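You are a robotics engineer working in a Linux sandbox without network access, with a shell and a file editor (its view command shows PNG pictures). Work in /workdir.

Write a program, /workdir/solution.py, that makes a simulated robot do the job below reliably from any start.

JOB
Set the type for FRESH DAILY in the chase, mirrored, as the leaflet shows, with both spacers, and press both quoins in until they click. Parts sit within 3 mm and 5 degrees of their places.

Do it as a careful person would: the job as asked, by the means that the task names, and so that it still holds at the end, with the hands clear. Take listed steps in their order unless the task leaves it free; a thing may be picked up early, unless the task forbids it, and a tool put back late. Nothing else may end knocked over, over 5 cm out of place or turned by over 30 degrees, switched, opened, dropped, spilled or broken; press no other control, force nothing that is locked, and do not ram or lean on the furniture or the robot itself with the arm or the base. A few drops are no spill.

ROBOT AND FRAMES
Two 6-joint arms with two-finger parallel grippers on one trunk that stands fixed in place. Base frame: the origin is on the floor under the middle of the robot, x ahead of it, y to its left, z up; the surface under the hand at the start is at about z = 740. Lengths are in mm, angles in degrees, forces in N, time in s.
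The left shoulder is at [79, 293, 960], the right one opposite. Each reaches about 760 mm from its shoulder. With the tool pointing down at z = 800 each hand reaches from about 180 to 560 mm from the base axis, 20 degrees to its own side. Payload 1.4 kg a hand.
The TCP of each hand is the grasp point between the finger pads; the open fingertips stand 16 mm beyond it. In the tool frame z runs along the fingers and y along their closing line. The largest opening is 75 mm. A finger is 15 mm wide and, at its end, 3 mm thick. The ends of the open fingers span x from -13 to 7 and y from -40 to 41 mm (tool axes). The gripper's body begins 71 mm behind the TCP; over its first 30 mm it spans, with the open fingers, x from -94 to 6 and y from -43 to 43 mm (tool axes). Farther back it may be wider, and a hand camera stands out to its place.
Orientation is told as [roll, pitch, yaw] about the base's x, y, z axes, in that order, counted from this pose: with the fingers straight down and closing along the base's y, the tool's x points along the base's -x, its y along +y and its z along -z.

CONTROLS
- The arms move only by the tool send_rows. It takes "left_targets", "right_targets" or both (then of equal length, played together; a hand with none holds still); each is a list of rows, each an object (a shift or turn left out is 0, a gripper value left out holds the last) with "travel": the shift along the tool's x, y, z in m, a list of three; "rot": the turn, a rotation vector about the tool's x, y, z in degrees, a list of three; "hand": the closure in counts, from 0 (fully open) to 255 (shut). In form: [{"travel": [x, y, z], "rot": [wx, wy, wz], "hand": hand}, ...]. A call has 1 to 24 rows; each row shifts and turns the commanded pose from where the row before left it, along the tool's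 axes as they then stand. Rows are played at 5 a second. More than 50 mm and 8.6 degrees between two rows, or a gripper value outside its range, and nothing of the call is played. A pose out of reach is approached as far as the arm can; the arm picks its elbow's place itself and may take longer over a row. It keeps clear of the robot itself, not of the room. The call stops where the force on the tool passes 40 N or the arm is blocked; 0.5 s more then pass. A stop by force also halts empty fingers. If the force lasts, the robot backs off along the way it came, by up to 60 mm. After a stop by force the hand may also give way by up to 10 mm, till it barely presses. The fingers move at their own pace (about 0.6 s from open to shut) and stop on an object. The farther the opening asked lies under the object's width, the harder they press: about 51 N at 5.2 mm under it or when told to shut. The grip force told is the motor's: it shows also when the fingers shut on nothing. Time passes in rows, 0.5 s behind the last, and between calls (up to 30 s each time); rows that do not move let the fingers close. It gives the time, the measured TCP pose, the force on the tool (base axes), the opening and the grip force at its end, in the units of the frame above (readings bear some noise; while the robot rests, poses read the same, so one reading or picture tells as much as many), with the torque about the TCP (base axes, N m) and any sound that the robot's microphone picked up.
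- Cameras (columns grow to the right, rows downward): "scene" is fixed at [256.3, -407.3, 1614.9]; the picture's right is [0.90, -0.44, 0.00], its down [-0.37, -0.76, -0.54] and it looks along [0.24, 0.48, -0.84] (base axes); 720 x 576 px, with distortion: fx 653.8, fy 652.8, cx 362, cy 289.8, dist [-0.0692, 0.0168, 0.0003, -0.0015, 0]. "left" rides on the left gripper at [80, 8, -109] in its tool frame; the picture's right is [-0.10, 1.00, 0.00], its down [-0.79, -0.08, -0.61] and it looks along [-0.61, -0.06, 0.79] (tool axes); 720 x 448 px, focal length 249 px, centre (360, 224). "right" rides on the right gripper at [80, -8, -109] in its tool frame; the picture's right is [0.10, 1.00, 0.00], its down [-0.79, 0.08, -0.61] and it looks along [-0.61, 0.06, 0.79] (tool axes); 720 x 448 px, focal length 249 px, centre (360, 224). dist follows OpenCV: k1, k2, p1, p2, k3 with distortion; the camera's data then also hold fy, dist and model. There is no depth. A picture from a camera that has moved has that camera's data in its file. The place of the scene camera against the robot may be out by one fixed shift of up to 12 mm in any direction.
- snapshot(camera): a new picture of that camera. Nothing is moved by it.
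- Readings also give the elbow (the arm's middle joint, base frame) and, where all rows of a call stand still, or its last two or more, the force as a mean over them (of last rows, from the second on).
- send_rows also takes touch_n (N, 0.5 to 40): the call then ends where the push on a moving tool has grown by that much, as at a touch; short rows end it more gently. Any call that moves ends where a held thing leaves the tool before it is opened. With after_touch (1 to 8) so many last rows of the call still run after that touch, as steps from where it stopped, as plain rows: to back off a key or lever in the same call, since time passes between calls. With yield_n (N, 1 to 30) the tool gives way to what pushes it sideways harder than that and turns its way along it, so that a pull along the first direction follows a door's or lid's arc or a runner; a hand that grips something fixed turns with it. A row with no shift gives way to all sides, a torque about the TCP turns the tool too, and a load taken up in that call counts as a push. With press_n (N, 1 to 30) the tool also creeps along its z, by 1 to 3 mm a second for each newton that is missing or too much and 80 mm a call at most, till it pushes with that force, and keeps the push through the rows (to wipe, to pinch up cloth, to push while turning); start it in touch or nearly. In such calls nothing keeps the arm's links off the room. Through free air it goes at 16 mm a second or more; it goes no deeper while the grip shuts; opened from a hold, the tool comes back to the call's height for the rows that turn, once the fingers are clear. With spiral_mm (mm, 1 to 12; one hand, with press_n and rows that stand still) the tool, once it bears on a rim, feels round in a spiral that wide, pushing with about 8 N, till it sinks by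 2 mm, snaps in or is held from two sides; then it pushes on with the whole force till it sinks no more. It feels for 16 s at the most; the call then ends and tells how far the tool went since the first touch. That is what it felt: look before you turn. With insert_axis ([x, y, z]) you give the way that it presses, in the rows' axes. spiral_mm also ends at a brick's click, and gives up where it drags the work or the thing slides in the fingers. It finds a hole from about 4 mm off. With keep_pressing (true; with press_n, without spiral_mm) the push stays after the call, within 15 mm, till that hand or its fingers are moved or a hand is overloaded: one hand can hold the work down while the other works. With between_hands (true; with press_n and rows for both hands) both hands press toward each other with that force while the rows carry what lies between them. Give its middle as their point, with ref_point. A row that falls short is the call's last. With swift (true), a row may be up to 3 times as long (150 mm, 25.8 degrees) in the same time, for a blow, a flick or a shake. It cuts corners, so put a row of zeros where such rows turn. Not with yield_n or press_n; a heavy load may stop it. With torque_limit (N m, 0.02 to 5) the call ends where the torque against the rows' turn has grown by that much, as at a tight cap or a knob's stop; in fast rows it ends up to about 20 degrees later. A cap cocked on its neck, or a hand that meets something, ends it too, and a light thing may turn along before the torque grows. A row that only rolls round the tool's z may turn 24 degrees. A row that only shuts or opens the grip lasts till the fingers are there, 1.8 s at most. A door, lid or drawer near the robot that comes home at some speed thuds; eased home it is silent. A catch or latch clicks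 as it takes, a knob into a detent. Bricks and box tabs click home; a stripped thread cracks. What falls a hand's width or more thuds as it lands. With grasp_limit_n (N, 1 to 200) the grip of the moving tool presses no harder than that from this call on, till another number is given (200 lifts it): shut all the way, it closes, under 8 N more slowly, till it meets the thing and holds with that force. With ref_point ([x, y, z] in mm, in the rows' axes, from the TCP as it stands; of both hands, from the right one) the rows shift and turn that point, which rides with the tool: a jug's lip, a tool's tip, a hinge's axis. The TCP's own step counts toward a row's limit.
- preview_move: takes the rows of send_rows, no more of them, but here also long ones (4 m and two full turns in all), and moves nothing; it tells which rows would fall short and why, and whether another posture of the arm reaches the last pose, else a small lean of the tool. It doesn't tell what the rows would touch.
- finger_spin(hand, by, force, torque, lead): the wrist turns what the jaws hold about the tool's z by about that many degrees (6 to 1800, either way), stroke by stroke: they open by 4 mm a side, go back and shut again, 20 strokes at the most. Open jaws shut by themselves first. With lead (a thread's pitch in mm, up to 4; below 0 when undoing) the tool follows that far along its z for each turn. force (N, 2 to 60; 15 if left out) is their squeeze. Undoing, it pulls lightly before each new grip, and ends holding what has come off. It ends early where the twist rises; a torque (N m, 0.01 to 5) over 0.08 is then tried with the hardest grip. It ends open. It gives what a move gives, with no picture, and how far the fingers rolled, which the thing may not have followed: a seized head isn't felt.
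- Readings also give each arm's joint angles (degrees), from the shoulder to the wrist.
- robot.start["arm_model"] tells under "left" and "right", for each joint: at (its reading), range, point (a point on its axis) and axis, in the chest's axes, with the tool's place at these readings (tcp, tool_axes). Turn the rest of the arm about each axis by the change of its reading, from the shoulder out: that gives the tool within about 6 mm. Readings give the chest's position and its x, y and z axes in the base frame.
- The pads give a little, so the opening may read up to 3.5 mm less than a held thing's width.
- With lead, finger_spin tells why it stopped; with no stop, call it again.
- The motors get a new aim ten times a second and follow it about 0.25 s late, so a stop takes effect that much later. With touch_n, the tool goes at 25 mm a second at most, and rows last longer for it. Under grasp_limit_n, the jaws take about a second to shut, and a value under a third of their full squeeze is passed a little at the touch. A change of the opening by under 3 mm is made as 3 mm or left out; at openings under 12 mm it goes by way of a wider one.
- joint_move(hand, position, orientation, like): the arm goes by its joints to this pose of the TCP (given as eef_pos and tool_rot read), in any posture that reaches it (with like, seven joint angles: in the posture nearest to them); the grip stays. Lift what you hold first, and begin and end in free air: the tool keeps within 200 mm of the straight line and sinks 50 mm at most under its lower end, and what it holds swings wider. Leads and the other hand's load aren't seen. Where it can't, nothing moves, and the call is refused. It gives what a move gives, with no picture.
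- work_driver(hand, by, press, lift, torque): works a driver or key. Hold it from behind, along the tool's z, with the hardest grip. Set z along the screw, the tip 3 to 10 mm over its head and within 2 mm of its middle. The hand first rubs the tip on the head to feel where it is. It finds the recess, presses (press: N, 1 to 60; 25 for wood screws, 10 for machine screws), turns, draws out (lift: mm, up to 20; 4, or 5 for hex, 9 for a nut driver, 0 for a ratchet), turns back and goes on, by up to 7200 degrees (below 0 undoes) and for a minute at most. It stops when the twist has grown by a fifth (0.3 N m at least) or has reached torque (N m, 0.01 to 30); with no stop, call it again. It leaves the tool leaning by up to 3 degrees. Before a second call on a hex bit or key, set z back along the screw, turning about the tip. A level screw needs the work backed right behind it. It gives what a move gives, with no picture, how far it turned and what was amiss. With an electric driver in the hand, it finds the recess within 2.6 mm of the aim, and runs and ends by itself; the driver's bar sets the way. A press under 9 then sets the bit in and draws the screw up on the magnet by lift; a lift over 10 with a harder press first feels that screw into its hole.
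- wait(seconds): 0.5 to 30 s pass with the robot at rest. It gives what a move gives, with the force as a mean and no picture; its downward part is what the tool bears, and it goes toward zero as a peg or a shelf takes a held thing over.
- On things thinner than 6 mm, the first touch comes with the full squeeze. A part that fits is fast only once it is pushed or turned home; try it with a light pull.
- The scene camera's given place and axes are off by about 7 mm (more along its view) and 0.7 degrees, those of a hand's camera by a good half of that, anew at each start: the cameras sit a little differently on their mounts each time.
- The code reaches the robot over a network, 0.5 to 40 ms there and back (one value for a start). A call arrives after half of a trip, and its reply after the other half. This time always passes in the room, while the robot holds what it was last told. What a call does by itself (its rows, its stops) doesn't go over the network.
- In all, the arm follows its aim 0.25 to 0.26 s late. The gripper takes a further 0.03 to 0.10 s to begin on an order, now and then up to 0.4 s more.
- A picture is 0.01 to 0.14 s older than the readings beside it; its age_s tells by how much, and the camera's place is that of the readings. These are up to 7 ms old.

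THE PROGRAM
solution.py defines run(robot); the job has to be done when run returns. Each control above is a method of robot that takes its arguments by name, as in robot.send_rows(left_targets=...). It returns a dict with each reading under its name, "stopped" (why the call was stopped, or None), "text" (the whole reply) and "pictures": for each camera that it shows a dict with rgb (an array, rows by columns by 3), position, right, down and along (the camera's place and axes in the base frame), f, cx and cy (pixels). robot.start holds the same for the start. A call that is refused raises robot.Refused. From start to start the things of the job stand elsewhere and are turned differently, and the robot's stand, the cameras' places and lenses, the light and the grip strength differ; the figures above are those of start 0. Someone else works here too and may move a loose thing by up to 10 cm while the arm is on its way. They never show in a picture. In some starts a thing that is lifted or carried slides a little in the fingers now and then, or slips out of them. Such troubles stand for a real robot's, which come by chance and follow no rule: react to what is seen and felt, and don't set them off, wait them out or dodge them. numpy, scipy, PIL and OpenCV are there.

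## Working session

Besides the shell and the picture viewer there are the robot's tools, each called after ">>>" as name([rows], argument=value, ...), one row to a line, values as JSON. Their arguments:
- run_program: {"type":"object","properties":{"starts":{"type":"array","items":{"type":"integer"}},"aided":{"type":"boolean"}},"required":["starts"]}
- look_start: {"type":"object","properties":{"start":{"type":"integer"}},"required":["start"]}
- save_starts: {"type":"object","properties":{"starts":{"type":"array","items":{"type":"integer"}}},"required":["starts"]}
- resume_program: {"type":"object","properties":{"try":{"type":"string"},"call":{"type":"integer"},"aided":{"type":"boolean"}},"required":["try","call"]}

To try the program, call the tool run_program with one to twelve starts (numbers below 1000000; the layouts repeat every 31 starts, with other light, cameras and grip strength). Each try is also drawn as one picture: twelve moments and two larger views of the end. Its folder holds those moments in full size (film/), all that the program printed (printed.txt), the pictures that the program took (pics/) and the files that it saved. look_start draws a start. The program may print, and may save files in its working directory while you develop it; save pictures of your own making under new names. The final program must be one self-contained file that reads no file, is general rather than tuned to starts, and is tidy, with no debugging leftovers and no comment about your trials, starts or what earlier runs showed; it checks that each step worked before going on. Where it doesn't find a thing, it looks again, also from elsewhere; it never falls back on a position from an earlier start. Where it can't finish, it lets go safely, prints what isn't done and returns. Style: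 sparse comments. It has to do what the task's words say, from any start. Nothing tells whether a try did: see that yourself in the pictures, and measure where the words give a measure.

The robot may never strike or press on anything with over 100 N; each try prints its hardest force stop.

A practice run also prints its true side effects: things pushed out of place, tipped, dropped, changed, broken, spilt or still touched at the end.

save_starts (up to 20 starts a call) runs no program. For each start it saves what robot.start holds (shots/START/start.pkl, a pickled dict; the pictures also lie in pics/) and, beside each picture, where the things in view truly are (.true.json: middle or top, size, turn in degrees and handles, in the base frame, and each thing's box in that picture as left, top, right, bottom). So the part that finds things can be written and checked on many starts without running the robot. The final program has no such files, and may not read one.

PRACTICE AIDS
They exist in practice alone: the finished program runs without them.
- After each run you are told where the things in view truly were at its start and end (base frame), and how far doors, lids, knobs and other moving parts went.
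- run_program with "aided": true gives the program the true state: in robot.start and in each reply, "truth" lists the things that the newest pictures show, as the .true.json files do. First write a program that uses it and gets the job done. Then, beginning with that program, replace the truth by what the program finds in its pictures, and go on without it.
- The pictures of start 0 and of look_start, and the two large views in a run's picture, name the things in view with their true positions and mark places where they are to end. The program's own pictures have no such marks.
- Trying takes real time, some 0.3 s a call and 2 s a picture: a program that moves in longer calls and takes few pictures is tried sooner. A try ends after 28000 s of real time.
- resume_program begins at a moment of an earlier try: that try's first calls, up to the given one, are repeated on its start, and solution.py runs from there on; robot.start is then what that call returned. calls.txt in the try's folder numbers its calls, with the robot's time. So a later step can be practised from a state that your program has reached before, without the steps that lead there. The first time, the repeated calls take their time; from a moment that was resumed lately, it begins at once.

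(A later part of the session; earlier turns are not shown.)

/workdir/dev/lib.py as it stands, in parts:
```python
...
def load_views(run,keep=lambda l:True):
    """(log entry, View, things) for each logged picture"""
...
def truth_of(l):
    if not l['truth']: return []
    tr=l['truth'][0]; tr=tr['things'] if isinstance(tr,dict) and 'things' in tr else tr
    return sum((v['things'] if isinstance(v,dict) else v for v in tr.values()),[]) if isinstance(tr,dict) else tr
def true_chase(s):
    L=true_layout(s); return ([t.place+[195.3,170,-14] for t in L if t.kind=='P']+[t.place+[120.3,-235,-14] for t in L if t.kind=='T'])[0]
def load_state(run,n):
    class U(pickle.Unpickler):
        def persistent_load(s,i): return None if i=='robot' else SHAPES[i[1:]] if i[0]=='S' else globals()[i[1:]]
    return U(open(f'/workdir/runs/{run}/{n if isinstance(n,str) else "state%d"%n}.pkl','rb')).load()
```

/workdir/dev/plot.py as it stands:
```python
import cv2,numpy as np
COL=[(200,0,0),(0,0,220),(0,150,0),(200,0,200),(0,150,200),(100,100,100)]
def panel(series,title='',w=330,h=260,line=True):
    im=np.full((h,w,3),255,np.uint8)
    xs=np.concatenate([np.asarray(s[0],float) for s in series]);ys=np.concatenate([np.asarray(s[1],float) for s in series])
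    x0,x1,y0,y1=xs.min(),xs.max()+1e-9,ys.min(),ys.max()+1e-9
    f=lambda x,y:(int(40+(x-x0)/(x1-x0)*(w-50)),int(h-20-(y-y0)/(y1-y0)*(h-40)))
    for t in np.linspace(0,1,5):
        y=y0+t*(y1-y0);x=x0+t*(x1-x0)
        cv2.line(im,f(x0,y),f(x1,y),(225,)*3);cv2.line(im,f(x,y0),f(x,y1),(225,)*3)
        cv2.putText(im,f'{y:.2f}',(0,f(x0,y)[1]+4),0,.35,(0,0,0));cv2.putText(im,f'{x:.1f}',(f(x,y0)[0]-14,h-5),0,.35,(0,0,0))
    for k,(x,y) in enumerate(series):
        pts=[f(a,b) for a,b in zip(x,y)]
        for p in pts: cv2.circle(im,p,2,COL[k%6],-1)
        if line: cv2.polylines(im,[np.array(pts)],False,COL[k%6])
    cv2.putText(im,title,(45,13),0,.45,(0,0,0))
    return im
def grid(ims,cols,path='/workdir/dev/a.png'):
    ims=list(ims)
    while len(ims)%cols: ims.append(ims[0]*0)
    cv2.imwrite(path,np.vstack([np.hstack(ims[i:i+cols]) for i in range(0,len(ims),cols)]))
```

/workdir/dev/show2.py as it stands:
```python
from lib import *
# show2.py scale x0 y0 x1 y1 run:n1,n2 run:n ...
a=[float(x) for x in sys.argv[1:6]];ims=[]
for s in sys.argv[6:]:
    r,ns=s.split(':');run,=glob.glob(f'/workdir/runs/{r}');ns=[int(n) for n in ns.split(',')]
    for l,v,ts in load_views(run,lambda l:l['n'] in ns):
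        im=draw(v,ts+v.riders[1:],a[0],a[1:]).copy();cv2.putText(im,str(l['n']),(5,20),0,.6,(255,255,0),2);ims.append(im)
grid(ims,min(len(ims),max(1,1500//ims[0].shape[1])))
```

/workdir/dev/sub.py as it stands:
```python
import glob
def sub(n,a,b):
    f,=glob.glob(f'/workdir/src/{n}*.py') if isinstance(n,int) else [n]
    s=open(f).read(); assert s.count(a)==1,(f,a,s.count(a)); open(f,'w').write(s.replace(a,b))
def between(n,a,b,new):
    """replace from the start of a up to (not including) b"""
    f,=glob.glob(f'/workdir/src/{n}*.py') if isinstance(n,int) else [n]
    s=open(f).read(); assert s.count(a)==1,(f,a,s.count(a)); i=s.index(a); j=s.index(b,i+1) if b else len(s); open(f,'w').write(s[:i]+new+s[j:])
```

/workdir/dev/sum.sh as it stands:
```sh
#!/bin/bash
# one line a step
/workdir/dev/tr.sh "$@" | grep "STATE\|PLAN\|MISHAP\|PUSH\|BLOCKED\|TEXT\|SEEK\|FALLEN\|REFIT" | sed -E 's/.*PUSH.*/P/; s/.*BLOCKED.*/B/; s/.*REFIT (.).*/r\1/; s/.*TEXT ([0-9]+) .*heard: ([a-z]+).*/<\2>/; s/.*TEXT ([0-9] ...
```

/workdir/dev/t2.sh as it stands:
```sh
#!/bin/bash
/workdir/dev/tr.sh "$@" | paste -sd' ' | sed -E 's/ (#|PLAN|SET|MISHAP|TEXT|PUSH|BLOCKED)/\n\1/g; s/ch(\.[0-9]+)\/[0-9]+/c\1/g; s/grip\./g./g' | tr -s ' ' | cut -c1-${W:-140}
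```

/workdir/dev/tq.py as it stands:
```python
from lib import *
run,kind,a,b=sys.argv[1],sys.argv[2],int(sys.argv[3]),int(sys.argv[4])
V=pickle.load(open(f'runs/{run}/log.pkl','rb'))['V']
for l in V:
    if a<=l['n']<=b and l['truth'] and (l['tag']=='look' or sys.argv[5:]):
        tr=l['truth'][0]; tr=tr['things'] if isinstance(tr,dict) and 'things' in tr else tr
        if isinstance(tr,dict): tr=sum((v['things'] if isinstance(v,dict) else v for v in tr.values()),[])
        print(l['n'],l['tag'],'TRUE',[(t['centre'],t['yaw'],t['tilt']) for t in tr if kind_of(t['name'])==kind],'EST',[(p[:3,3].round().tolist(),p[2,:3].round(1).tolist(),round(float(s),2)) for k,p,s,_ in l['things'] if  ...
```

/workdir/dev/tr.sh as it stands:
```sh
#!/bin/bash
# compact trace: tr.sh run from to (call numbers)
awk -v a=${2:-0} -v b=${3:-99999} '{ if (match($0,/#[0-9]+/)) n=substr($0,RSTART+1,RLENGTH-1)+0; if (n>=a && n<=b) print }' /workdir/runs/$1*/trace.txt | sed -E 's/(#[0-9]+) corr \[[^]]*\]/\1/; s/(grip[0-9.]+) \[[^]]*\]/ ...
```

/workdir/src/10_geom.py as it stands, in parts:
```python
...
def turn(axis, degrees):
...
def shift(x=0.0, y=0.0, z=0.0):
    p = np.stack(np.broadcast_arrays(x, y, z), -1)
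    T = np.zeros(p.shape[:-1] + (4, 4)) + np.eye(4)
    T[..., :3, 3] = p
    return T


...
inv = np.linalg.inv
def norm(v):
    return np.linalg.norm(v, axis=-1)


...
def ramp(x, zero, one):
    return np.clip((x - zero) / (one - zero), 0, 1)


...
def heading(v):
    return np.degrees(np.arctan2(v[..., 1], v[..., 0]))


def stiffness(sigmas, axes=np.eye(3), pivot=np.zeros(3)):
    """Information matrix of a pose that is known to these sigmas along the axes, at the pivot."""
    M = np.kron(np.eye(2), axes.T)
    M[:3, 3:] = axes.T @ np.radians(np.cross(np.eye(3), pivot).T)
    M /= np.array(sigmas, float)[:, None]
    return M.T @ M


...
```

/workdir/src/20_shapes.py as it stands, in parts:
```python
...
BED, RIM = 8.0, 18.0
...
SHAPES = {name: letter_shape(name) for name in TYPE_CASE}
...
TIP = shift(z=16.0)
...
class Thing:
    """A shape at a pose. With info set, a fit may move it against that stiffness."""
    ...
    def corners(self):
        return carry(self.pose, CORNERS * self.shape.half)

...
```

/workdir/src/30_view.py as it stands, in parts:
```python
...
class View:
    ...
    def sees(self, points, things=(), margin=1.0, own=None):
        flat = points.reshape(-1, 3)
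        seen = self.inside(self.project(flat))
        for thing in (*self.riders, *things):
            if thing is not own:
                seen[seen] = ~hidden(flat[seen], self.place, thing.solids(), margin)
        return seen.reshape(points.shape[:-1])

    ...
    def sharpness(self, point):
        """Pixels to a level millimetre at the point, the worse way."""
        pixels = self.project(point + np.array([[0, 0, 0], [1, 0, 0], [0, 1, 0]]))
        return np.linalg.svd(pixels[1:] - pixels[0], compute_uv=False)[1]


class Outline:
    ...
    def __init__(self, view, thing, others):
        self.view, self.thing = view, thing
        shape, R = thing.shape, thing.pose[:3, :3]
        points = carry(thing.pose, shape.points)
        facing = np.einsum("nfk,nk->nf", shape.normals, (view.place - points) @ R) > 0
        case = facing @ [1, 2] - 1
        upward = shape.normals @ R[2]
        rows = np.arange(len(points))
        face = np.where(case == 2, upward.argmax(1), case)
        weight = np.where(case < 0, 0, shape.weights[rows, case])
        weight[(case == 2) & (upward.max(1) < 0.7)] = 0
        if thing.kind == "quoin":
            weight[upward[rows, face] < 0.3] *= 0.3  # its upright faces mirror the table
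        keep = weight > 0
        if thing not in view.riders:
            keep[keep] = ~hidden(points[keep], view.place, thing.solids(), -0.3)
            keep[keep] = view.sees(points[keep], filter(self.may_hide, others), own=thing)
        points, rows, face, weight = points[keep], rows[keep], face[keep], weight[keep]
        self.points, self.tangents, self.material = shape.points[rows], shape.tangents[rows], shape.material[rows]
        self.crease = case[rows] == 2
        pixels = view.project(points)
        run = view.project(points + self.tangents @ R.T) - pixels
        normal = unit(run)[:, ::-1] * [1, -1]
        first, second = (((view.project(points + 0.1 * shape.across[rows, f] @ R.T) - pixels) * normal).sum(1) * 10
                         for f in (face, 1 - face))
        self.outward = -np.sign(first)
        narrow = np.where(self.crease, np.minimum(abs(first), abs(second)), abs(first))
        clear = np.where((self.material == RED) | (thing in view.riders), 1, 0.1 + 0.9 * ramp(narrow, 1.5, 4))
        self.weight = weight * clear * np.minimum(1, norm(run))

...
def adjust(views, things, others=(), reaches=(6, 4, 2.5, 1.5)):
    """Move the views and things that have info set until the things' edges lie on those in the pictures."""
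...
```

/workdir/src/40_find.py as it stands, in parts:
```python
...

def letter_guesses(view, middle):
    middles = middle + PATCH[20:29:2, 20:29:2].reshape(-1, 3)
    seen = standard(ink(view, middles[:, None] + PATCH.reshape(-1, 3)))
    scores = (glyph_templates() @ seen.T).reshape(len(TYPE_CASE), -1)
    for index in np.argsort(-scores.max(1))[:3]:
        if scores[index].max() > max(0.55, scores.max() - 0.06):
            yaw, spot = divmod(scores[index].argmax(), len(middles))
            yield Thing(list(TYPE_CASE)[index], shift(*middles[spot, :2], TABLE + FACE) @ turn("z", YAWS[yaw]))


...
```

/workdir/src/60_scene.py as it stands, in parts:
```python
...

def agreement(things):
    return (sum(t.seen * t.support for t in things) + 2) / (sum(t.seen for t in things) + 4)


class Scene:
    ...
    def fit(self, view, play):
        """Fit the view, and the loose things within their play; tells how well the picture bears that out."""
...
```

View /workdir/dev/a.png

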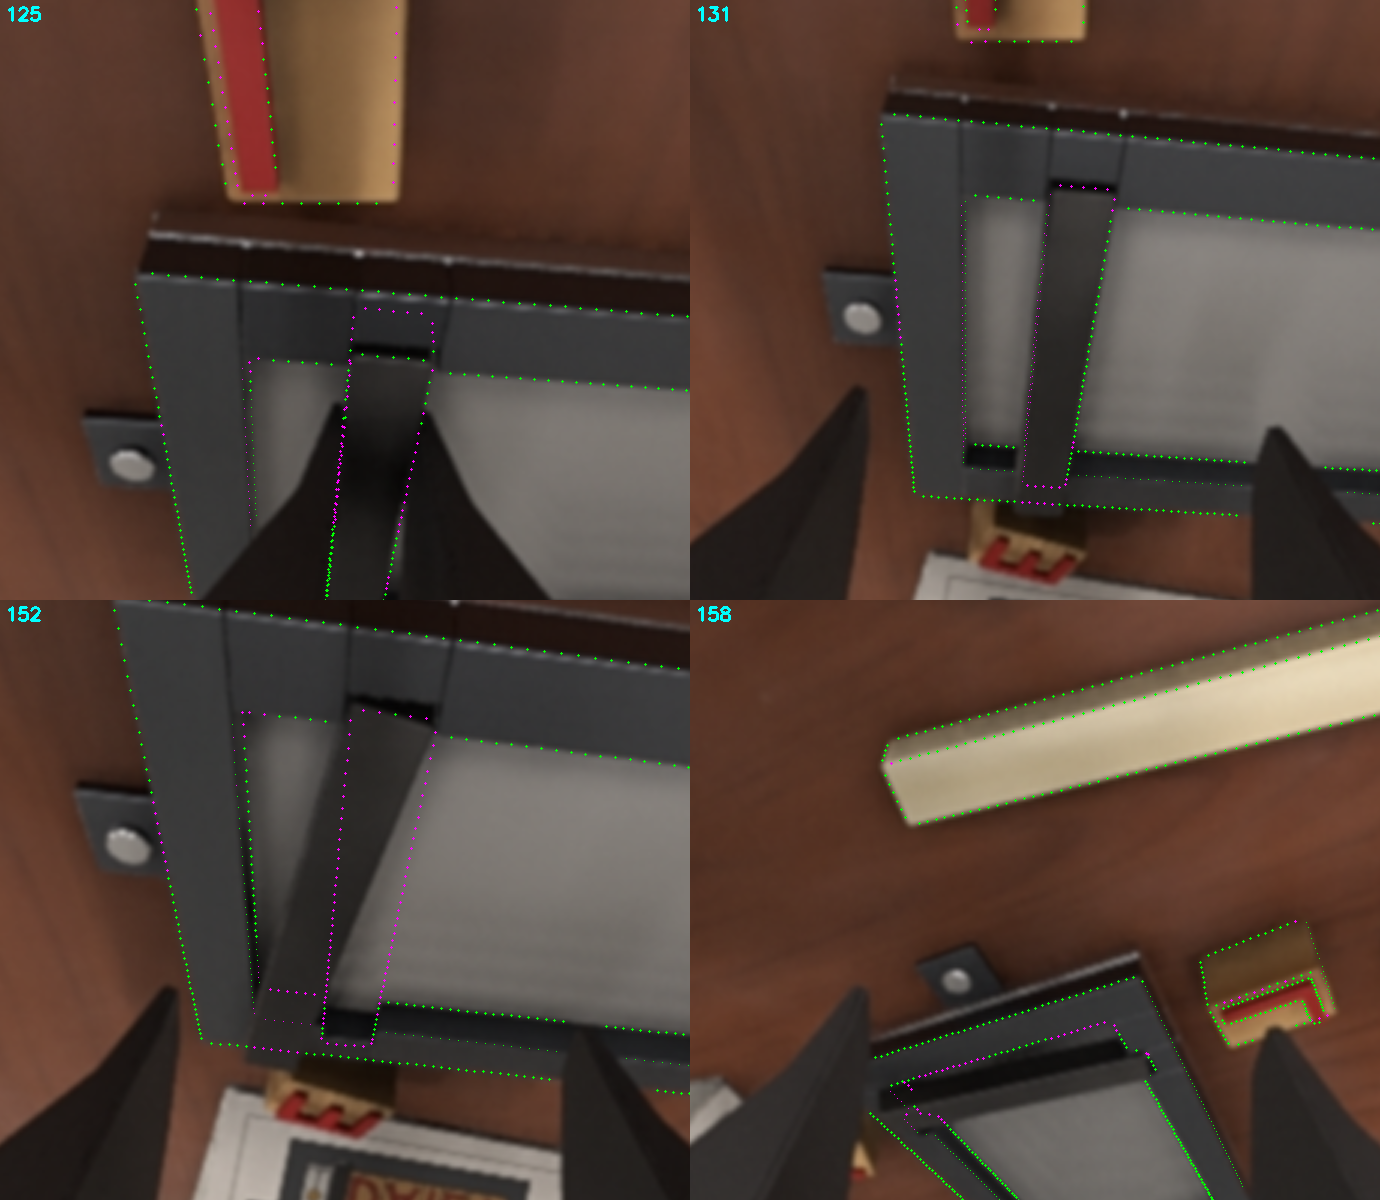

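```bash
cd /workdir && W=110 dev/t2.sh 026_start10 118 248 | sed -E 's/ jog.*//; s/ steer.*/S/; s/ c(\.[0-9]+) g(\.[0-9]+) at/\1\2/' | grep -B1 BLOCKED | paste -sd' ' | cut -c1-900; python3 dev/tq.py 026_start10 "long spacer" 118 248 1 | sed -E 's/ track TRUE//; s/EST.*//; s/\.0//g; s/[][(),]//g' | awk 'NR%2==0' | paste -sd'|'; grep "^SET" runs/026_start10/trace.txt | head -12 | tr -s ' ' | cut -c1-60 | paste -sd' '; python3 dev/tq.py 026_start10 "short spacer" 100 1200 | sed -E 's/ look TRUE//; s/EST.*//; s/\.0//g; s/[][(),]//g' | uniq -f1| paste -sd'|';  W=170 dev/sum.sh 026_start10 | sed -n 17,22p
```

```text
#134.78.70 [-1.2 20.6 9.8 .9 .3 -.2]  BLOCKED [.1 -.1 -.6 -.1 .1 0] 0 -- #145.74.70 [-.4 19.9 9.6 1.3 .2 .2]  BLOCKED [0 .1 -.6 -.2 0 .1] 1 -- #168.76.71 [-1.3 20.2 8.7 2.1 .8 -.1]  BLOCKED [0 .1 -.6 -.2 0 .1] 2 -- #192.78.71 [-.6 19.8 8.8 2.3 .7 0]  BLOCKED [0 0 -1 -.1 .1 0] 3 -- #230.74.69 [-1.5 20.3 10.1 1.4 1.8 -.4]  BLOCKED [0 0 -1 -.1 .1 0] 5
124 540 3 773 -90 0 |128 543 3 773 -90 1 |132 540 3 765 -90 0 |139 540 4 767 -90 1 |143 540 2 766 -90 0 |150 541 4 769 -90 1 |154 541 2 767 -90 0 |158 541 2 767 -90 0 |162 540 3 765 -90 1 |166 540 2 765 -90 1 |174 541 4 768 -90 1 |178 541 2 767 -90 0 |182 540 3 767 -90 1 |186 541 3 768 -90 1 |190 540 3 765 -90 1 |198 540 3 766 -90 1 |202 539 2 765 -90 1 |207 542 3 771 -90 1 |211 542 3 771 -90 1 |215 542 3 772 -90 1 |220 543 3 775 -90 1 |224 542 3 774 -90 1 |228 540 3 767 -90 2 |236 540 4 768 -90 2 |240 541 2 768 -90 1 |244 540 2 766 -90 1 
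SET s[ -0.3 -53.8 0.2]9 SET s[ -0.9 -53.4 0.3]8 SET s[ -1.1 -53.4 0.2]8 SET s[ -0.3 -53.9 0. ]9 SET s[ -0.3 -53.9 0. ]0 SET s[ -0.3 -53.9 0. ]0 SET s[ 0. -53.5 -0. ]8 SET s[ 0.1 -53.1 0.5]9 SET s[ -0.3 -53.9 0. ]9 SET s[ -0.3 -53.8 0.4]8 l[-1.1 19.3 -0.3]9 SET s[ -0.4 -53.8 0.5]8 l[-1.2 19.3 -0.7]9 F[ 27.6 -35.8 0.5 SET s[ -0.4 -54.2 0.7]8 l[-2.4 18.9 -2. ]9 F[ 27.6 -36. 1.3]
100 540 -82 754 90 0 |531 541 -82 754 90 0 |674 541 -81 754 90 0 |1062 540 -82 754 90 0 |1081  |1101 540 -82 754 90 0 
1081 
1081 long spacer rw18 -20>-20 356,7>546,-12 
1117 F rw36 -20>-20 418,-257>572,-68 
1148 R lw26 10>10 555,186>420,40 ; rw26 27>27 420,40>573,-44 
1177 R rw26 27>27 418,43>573,-44 
1212 E rw36 48>48 641,-128>574,-18 
```

```bash
cd /workdir && python3 dev/tq.py 026_start10 "long spacer" 100 1120 | sed -E 's/ look TRUE//; s/\.0//g; s/[][(),]//g' | paste -sd'|'; python3 dev/show2.py 2 200 0 520 448 026_start10:122,134
```

```text
100 386 -13 746 123 0 EST 386 -1 746 -0 -0 1 0.66|104 386 -13 746 123 0 EST 386 -1 746 -0 0 1 0.75|122 539 3 798 -90 0 EST |248 537 2 805 -90 2 EST |250 541 -2 796 -90 2 EST |371 538 2 809 -91 1 EST |375 382 -9 792 122 2 EST |391 382 -12 746 122 0 EST 382 -1 746 0 0 1 0.8|397 382 -12 746 122 0 EST 382 -1 746 0 0 1 0.8|411 382 -12 746 122 0 EST 382 -1 746 0 0 1 0.8|414 382 -12 746 122 0 EST 383 -1 746 0 0 1 0.8|424 538 -20 800 90 1 EST |531 542 -20 809 90 3 EST |533 537 -18 796 90 0 EST |674 542 -21 811 90 3 EST |678 370 10 792 -58 2 EST |688 368 9 746 -58 0 EST 381 1 746 -0 0 1 0.78|691 368 9 746 -58 0 EST 381 1 746 -0 0 1 0.71|703 537 0 794 -90 8 EST |832 536 0 815 -90 13 EST |834 370 11 794 -58 5 EST |850 369 12 746 -59 0 EST 383 1 746 -0 0 1 0.74|855 369 12 746 -59 0 EST 383 2 746 -0 0 1 0.77|871 537 7 799 -91 11 EST |1032 539 3 808 -91 12 EST |1034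 369 7 788 -58 1 EST |1044 366 4 746 -58 0 EST 379 -6 746 0 0 1 0.69|1050 366 4 746 -58 0 EST 379 -6 746 0 0 1 0.69|1062 366 4 746 -58 0 EST 379 -6 746 0 0 1 0.69|1065 366 4 746 -58 0 EST 379 -6 746 0 0 1 0.75|1081  EST 357 8 746 -0 -0 1 0.83|1085  EST 355 11 746 -0 -0 1 0.97|1101 539 -8 801 90 180 EST |1117 539 -9 754 89 180 EST 546 -13 754 0 0 1 0.88|1120 539 -9 754 89 180 EST 545 -13 754 -0 -0 1 0.92
```

View /workdir/dev/a.png

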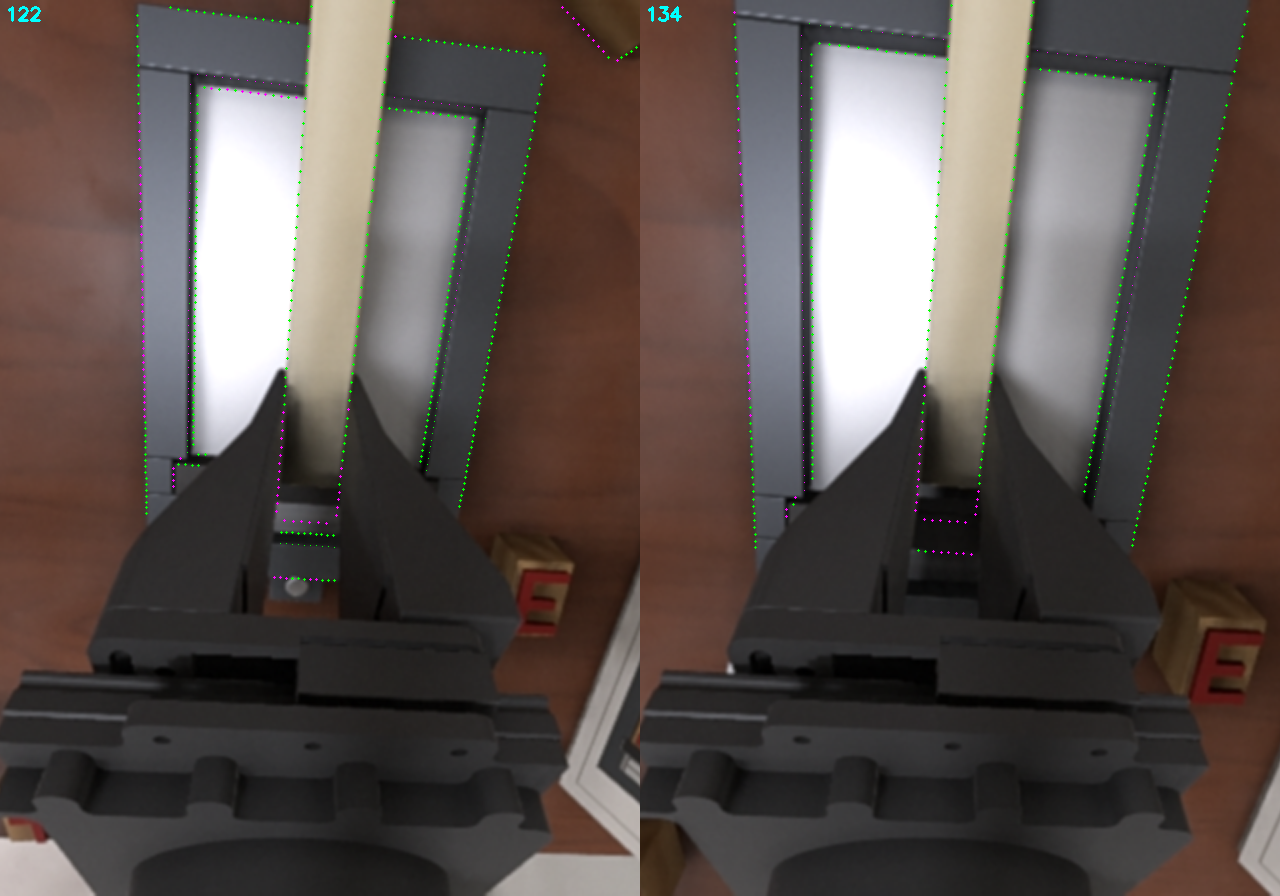

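```bash
cd /workdir && python3 - <<'E'
import sys
sys.path.insert(0,'dev')
from sub import *
sub(40,'''def letter_guesses(''','''def find_ends(view, bar, others):
    """A spacer's long edges fit wherever its ends are taken to be, so try it all along its length."""
    start, along, fits = bar.pose, np.eye(3)[bar.shape.half.argmax()], []
    for offset in range(-18, 19, 3):
        bar.pose = start @ shift(*offset * along)
        bar.info = stiffness(0.01 + np.r_[3 * along, 0, 0, 0], start[:3, :3])
        adjust([view], [bar], others, (4, 2, 1.5))
        fits.append((bar.support - 0.03 * ramp(norm(bar.place - start[:3, 3]), 0.5, 3), bar.pose, bar.support))
    _, bar.pose, bar.support = max(fits, key=lambda fit: fit[0])


def letter_guesses(''')
E
cat > dev/tends.py <<'E'
from lib import *
np.set_printoptions(precision=1)
n=0
for run in sys.argv[1:]:
    c=true_chase(int(run.split('start')[1])); out=[]
    for l,v,things in load_views(run,lambda l:l['tag']=='look' and l['nforme'] and l['n']<450):
        ch=things[0]
        for t in [t for t in things[l['nforme']:] if v.sharpness(t.place)>0.8 and v.sees(t.corners()).mean()>=0.4]+v.riders[1:]:
            if 'spacer' not in t.kind: continue
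            tr=[x for x in truth_of(l) if x['name']==t.kind]
            if not tr: continue
            others=[o for o in things if o is not t]
            adjust([v],[t],others,(1.5,)); s0,p0=t.support,t.pose; find_ends(v,t,others); n+=1
            ax=(inv(ch.pose)@p0)[:3,t.shape.half.argmax()]
            e=[((inv(ch.pose)@p)[:2,3]-(np.array(tr[0]['centre'])-c)[:2])@ax[:2] for p in (p0,t.pose)]
            if abs(e[0]-e[1])>1 or t in v.riders and abs(e[0])>2: out.append('%d%s%s %.2f>%.2f %.1f>%.1f'%(l['n'],t.kind[0],'H' if t in v.riders else '',s0,t.support,*e))
    if out: print(run[5:],' | '.join(out))
print(n)
E
timeout 560 python3 dev/tends.py runs/026_start* runs/023_start* > /tmp/a.txt 2>&1 & timeout 560 python3 dev/tends.py runs/025_start* runs/024_start* > /tmp/b.txt 2>&1; wait; cat /tmp/a.txt /tmp/b.txt | cut -c1-420
```

```text
026_start10 8l 0.00>0.04 -12.7>-0.6 | 10l 0.00>0.07 -12.7>-0.2 | 20l 0.57>0.68 -12.5>-0.7 | 104l 0.75>0.95 -12.4>-0.8 | 122lH 0.67>0.72 -11.2>0.3 | 248lH 0.69>0.75 -11.5>-2.2 | 250lH 0.68>0.76 -11.5>-0.7 | 371lH 0.68>0.74 -10.9>-0.2 | 375lH 0.68>0.68 -13.0>-13.0 | 391l 0.80>0.95 -11.7>-0.8 | 414l 0.80>0.95 -11.7>0.3 | 424lH 0.55>0.67 -11.9>-0.4
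026_start23 8s 0.46>0.51 -1.5>0.2 | 10s 0.54>0.66 -1.5>-0.5 | 44sH 0.42>0.45 -0.2>0.9 | 136l 0.59>0.77 1.1>-0.0 | 152l 0.69>0.80 1.1>0.0
026_start24 8l 0.51>0.56 -1.7>-0.6 | 38sH 0.56>0.59 0.2>-1.0
026_start3 45sH 0.72>0.74 -0.3>0.8
026_start9 8l 0.01>0.05 3.6>4.9 | 20l 0.76>0.84 1.3>-0.3
023_start11 8l 0.39>0.47 -1.3>0.1 | 10l 0.56>0.67 -1.3>-0.3
023_start25 71sH 0.39>0.40 -8.9>-8.9 | 98sH 0.57>0.64 -12.2>0.4 | 110s 0.60>0.69 -10.2>-2.2 | 114s 0.50>0.56 -10.2>-4.1 | 144s 0.65>0.72 -5.8>1.2 | 196sH 0.78>0.78 2.4>2.4 | 225sH 0.68>0.68 2.5>2.5 | 254sH 0.73>0.73 2.2>2.2 | 283sH 0.70>0.70 3.1>3.1 | 314sH 0.74>0.74 2.1>2.0 | 372sH 0.79>0.79 3.3>3.3 | 407sH 0.67>0.68 3.5>3.5 | 438sH 0.72>0.73 2.5>2.5
023_start28 62s 0.44>0.45 -0.3>0.9 | 119sH 0.51>0.56 -0.9>-3.2
197
025_start7 20l 0.78>0.82 -1.8>-0.6 | 37sH 0.52>0.54 -1.7>-0.6
025_start8 8l 0.87>0.97 7.1>-0.2 | 10l 0.82>0.95 4.9>-0.5 | 27l 0.00>0.08 8.0>-3.4 | 40l 0.01>0.15 8.0>-0.0 | 60l 0.01>0.15 8.0>0.2 | 79l 0.00>0.21 8.0>-0.6 | 83l 0.84>0.95 8.1>-0.1 | 95lH 0.63>0.75 9.1>0.9 | 194lH 0.74>0.74 2.2>2.2
122
```

```bash
cd /workdir && python3 dev/show2.py 4 280 30 420 290 026_start23:44,109; grep -h "#4[0-9] look\|#3[0-9] look" -A1 runs/02[56]_start*/trace.txt | grep -o "grip0.[0-9]*" | paste -sd' '
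```

```text
grip0.62 grip0.69 grip0.62 grip0.67 grip0.56 grip0.69 grip0.73 grip0.68 grip0.43 grip0.56 grip0.73 grip0.72
```

View /workdir/dev/a.png

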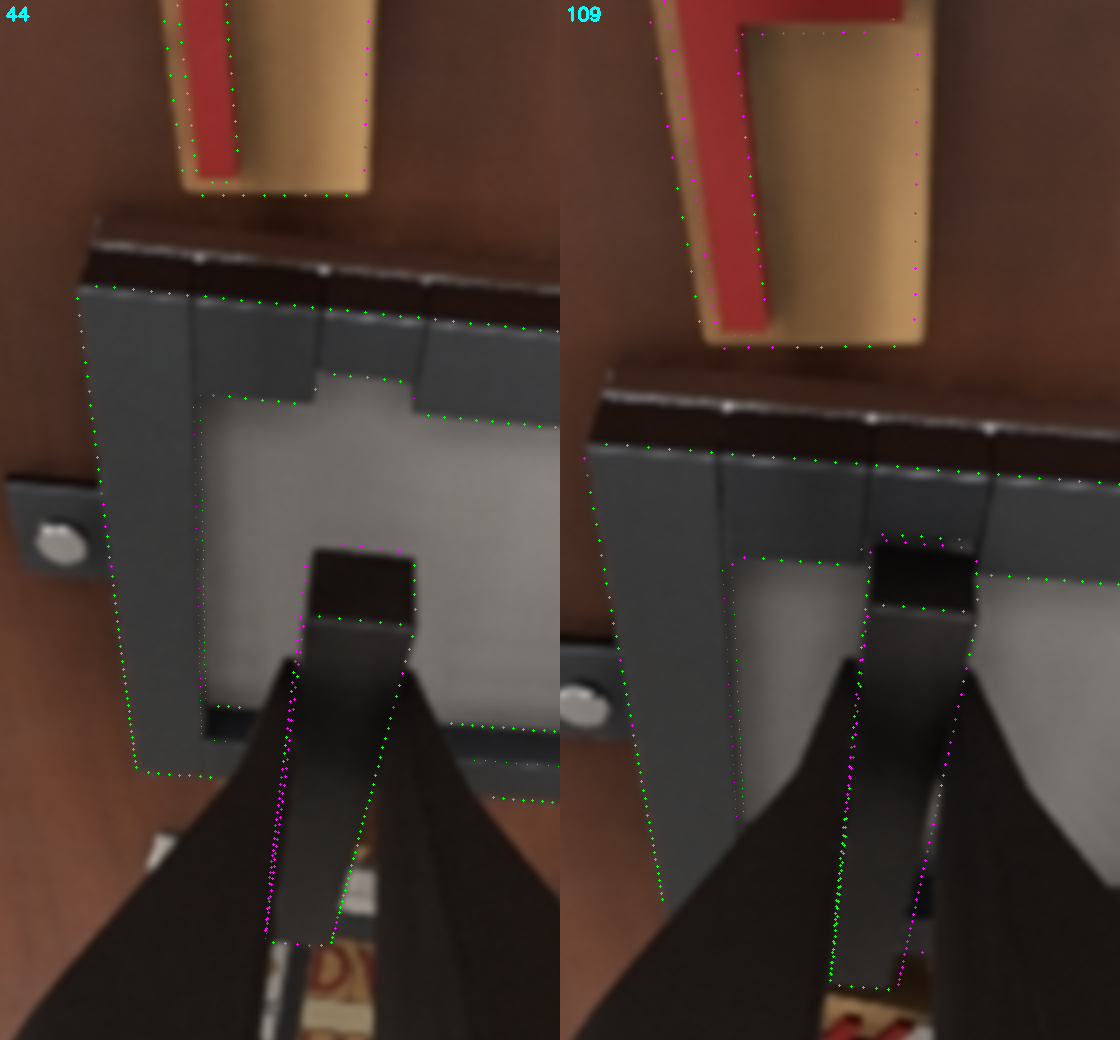

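```bash
cd /workdir && python3 - <<'E'
import sys
sys.path.insert(0,'dev')
from sub import *
sub(40,'bar.support - 0.03 * ramp','bar.support - 0.04 * ramp')
sub(30,'''            keep[keep] = view.sees(points[keep], filter(self.may_hide, others), own=thing)
''','''            keep[keep] = view.sees(points[keep], filter(self.may_hide, others), own=thing)
''')
sub(60,'''def agreement(things):''','''def perches(kind, pose, swings):
    """The poses of a spacer that has one end on the bed and the other, swung by these angles, on the rim."""
    half = SHAPES[kind].half
    for end, swing in itertools.product((0, 180), swings if "spacer" in kind else ()):
        foot = turn("z", end + 90 * half.argmax()) @ shift(half.max(), 0, -half[2])
        yield pose @ foot @ turn("z", swing) @ turn("y", np.degrees((RIM - BED) / (2 * half.max() - 5))) @ inv(foot)


def agreement(things):''')
E
sed -n '/^class Outline/,/points, rows, face/p' src/30_view.py | tail -8
cat > dev/tperch.py <<'E'
from lib import *
for run in sys.argv[1:]:
    out=[]; done=set()
    for l,v,things in load_views(run,lambda l:l['tag']=='look' and l['nforme'] in (2,3) and not l['held']):
        t=things[l['nforme']-1]
        if t.kind in done or 'spacer' not in t.kind: continue
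        done.add(t.kind); others=[o for o in things if o is not t]; r=[]
        for p in [t.pose,*perches(t.kind,t.pose,(0,))]:
            g=Thing(t.kind,p); g.info=stiffness([1,1,.01,.01,.01,2]); adjust([v],[g],others,(4,2.5,1.5)); r.append('%.2f/%.0f'%(g.support,g.support*g.seen))
        out.append(t.kind[0]+' '+' '.join(r)+' t%s'%[x['tilt'] for x in truth_of(l) if x['name']==t.kind][:1])
        if len(done)==2: break
    print(run[5:],' | '.join(out))
E
timeout 560 python3 dev/tperch.py runs/02[3-6]_start*
```

```text
        weight[(case == 2) & (upward.max(1) < 0.7)] = 0
        if thing.kind == "quoin":
            weight[upward[rows, face] < 0.3] *= 0.3  # its upright faces mirror the table
        keep = weight > 0
        if thing not in view.riders:
            keep[keep] = ~hidden(points[keep], view.place, thing.solids(), -0.3)
            keep[keep] = view.sees(points[keep], filter(self.may_hide, others), own=thing)
        points, rows, face, weight = points[keep], rows[keep], face[keep], weight[keep]
023_start11 s 0.84/69 0.71/61 0.77/66 t[0] | l 0.91/104 0.71/77 0.68/77 t[0]
023_start20 s 0.76/35 0.62/31 0.63/32 t[0] | l 0.93/85 0.57/56 0.59/60 t[0]
023_start25 
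023_start26 s 0.78/36 0.62/50 0.70/34 t[0] | l 0.92/82 0.68/60 0.69/65 t[0]
023_start28 
023_start3 s 0.88/39 0.68/53 0.72/34 t[0] | l 0.93/104 0.62/73 0.66/81 t[0]
024_start1 s 0.78/36 0.65/30 0.68/34 t[0] | l 0.91/73 0.37/33 0.46/41 t[0]
024_start22 s 0.75/38 0.73/40 0.70/41 t[0] | l 0.95/60 0.76/84 0.80/52 t[0]
024_start25 s 0.82/70 0.71/62 0.64/61 t[0] | l 0.89/59 0.80/54 0.74/49 t[0]
024_start28 s 0.75/40 0.64/35 0.64/35 t[0] | l 0.94/60 0.76/51 0.84/58 t[0]
024_start3 s 0.93/70 0.61/46 0.72/57 t[0] | l 0.94/75 0.61/55 0.75/62 t[180]
024_start6 s 0.90/45 0.76/39 0.67/36 t[0] | l 0.63/56 0.28/29 0.38/36 t[0]
025_start2 s 0.90/45 0.68/36 0.74/62 t[0] | l 0.94/101 0.71/79 0.64/70 t[0]
025_start3 s 0.89/40 0.69/31 0.72/35 t[0] | l 0.44/56 0.16/22 0.09/12 t[0]
025_start4 s 0.83/43 0.67/36 0.66/37 t[0] | l 0.92/97 0.83/86 0.73/79 t[0]
025_start5 s 0.77/39 0.63/34 0.65/33 t[0] | l 0.92/99 0.73/83 0.73/79 t[0]
025_start7 s 0.87/40 0.68/31 0.62/32 t[0] | l 0.91/93 0.68/67 0.77/81 t[0]
025_start8 s 0.84/72 0.69/62 0.73/64 t[0] | l 0.90/97 0.74/84 0.82/88 t[0]
026_start10 s 0.87/44 0.73/61 0.66/35 t[0] | l 0.91/99 0.68/78 0.70/76 t[180]
026_start12 s 0.74/39 0.56/53 0.59/32 t[0] | l 0.87/94 0.64/67 0.79/54 t[0]
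026_start23 s 0.71/35 0.64/32 0.64/34 t[8] | l 0.79/91 0.39/48 0.32/41 t[0]
026_start24 s 0.79/37 0.67/33 0.62/51 t[0] | l 0.93/84 0.39/37 0.20/18 t[0]
026_start3 s 0.85/39 0.67/49 0.69/34 t[0] | l 0.47/57 0.31/38 0.41/51 t[0]
026_start9 s 0.81/68 0.62/57 0.65/56 t[0] | l 0.97/101 0.79/84 0.71/78 t[0]
```

```bash
cd /workdir && python3 - <<'E'
import sys
sys.path.insert(0,'dev')
from sub import *
sub(30,'''filter(self.may_hide, others), own=thing)
''','''filter(self.may_hide, others), own=thing)
        elif thing.kind == "short spacer":
            keep[keep] = view.sees(points[keep], margin=1.2, own=thing)  # it is as dark as the fingers
''')
E
cat > dev/tperch2.py <<'E'
from lib import *
for f in sorted(glob.glob('runs/02[3-6]*/fallen*.pkl')):
    run,n=f.split('/')[1],f.split('/')[2][:-4]
    if int(n[6:])>260: continue
    (kind,views,known,relief,seeds),tr=load_state(run,n)
    if kind!='short spacer' or len(views)>3: continue
    home=seeds[0]; res=[]
    for i,p in enumerate([home,*perches(kind,home,(-15,-10,-5,0,5,10,15))]):
        g=Thing(kind,p); g.info=stiffness([2,2,.01,.01,.01,3]); adjust(views,[g],known,(8,5,3,2,1.5)); res.append(g.support)
    print(run,n,np.array(res),[(t['centre'],t['yaw'],t['tilt']) for t in truth_of(dict(truth=tr)) if t['name']==kind][:1])
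E
python3 dev/tperch2.py | cut -c1-170
cat > dev/tshort.py <<'E'
from lib import *
np.set_printoptions(precision=1)
for run in sys.argv[1:]:
    c=true_chase(int(run.split('start')[1])); grip=None; E=[]
    for l,v,things in load_views(run,lambda l:l['held'] and l['held'][0]=='short spacer' and l['n']<135):
        hand,part=v.riders[0].pose,v.riders[1]; old=part.pose
        if norm(part.place-things[0].place)>100: continue
        if grip is None: grip=inv(hand)@old
        part.pose=hand@grip; part.info=stiffness([.6,.2,.6,.3,1.2,.3],hand[:3,:3],(hand@TIP)[:3,3]-part.place); adjust([v],[part],things,(3,2,1.5)); grip=inv(hand)@part.pose
        tr=[x for x in truth_of(l) if x['name']==part.kind]
        if tr:
            f=lambda p:np.r_[(inv(things[0].pose)@p)[:3,3]-(np.array(tr[0]['centre'])-c),(heading((inv(things[0].pose)@p)[:3,0])-tr[0]['yaw'])%180-90]
            E.append(np.r_[f(old),f(part.pose),part.support*10])
    if E: m=np.mean(E,0); print(run[5:],len(E),m[:4],m[4:])
E
python3 dev/tshort.py runs/02[456]_start*
```

```text
023_start28 fallen65 [0.02 0.01 0.01 0.   0.   0.   0.   0.   0.02 0.03 0.02 0.03 0.04 0.01 0.01] [([373.0, -237.0, 746.0], -153.0, 0)]
026_start23 fallen161 [0.47 0.04 0.16 0.16 0.26 0.37 0.38 0.17 0.73 0.75 0.75 0.2  0.15 0.12 0.09] [([590.0, -92.0, 760.0], 78.0, 7)]
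026_start23 fallen173 [0.48 0.04 0.15 0.15 0.21 0.38 0.4  0.2  0.72 0.74 0.74 0.19 0.15 0.13 0.1 ] [([590.0, -92.0, 760.0], 78.0, 7)]
026_start23 fallen255 [0.43 0.05 0.06 0.14 0.1  0.34 0.35 0.15 0.67 0.68 0.69 0.23 0.17 0.14 0.13] [([590.0, -92.0, 760.0], 78.0, 7)]
024_start1 8 [ 0.6  0.1 -0.8 -0. ] [ 0.6  0.1 -0.8  0.   7.4]
024_start22 15 [-0.6  0.2 -0.2 -0. ] [-0.6  0.1 -0.2 -0.1  6.5]
024_start25 14 [ 0.3  0.1 -0.5 -0.1] [ 0.3  0.1 -0.6 -0.   6.8]
024_start28 13 [ 0.3  0.3 -0.7  0.1] [ 0.3  0.3 -0.8  0.1  6.4]
024_start3 13 [ 0.6  0.2 -0.7 -0. ] [ 0.5  0.2 -0.7 -0.   8.2]
024_start6 25 [-0.3 -0.   0.2 -0. ] [-0.3  0.   0.1  0.   7.6]
025_start2 20 [-0.7  0.4  0.4 -0.1] [-0.7  0.3  0.3 -0.1  7.6]
025_start3 10 [ 0.2  0.2 -0.7  0.1] [ 0.2  0.2 -0.7  0.1  7.7]
025_start4 9 [ 0.2  0.4 -0.8 -0.1] [ 0.2  0.4 -0.8 -0.1  7.1]
025_start5 14 [-0.6 -0.1  0.3  0. ] [-0.6  0.1  0.2  0.2  7.2]
025_start7 18 [-1.2  0.6 -0.2  0.1] [-1.2  0.6 -0.2  0.1  6.3]
025_start8 8 [-0.3  0.2  0.2  0. ] [-0.3  0.1  0.2  0.   7.3]
026_start10 24 [-0.4  0.1  0.2  0.1] [-0.4  0.1  0.3  0.1  7.3]
026_start12 8 [ 0.   0.2 -0.4  0. ] [ 0.   0.2 -0.5  0.   7.1]
026_start23 38 [-0.9  1.  -0.2  0.7] [-0.9  0.4 -0.1  0.1  5.6]
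026_start24 27 [-0.3  0.4 -0.4  0.1] [-0.4  0.3 -0.4 -0.2  6.6]
026_start3 10 [-0.2  0.2 -0.5  0.2] [-0.2  0.2 -0.5  0.2  7.2]
026_start9 8 [ 0.4 -0.  -0.7  0. ] [ 0.5 -0.  -0.8  0.   7.2]
```

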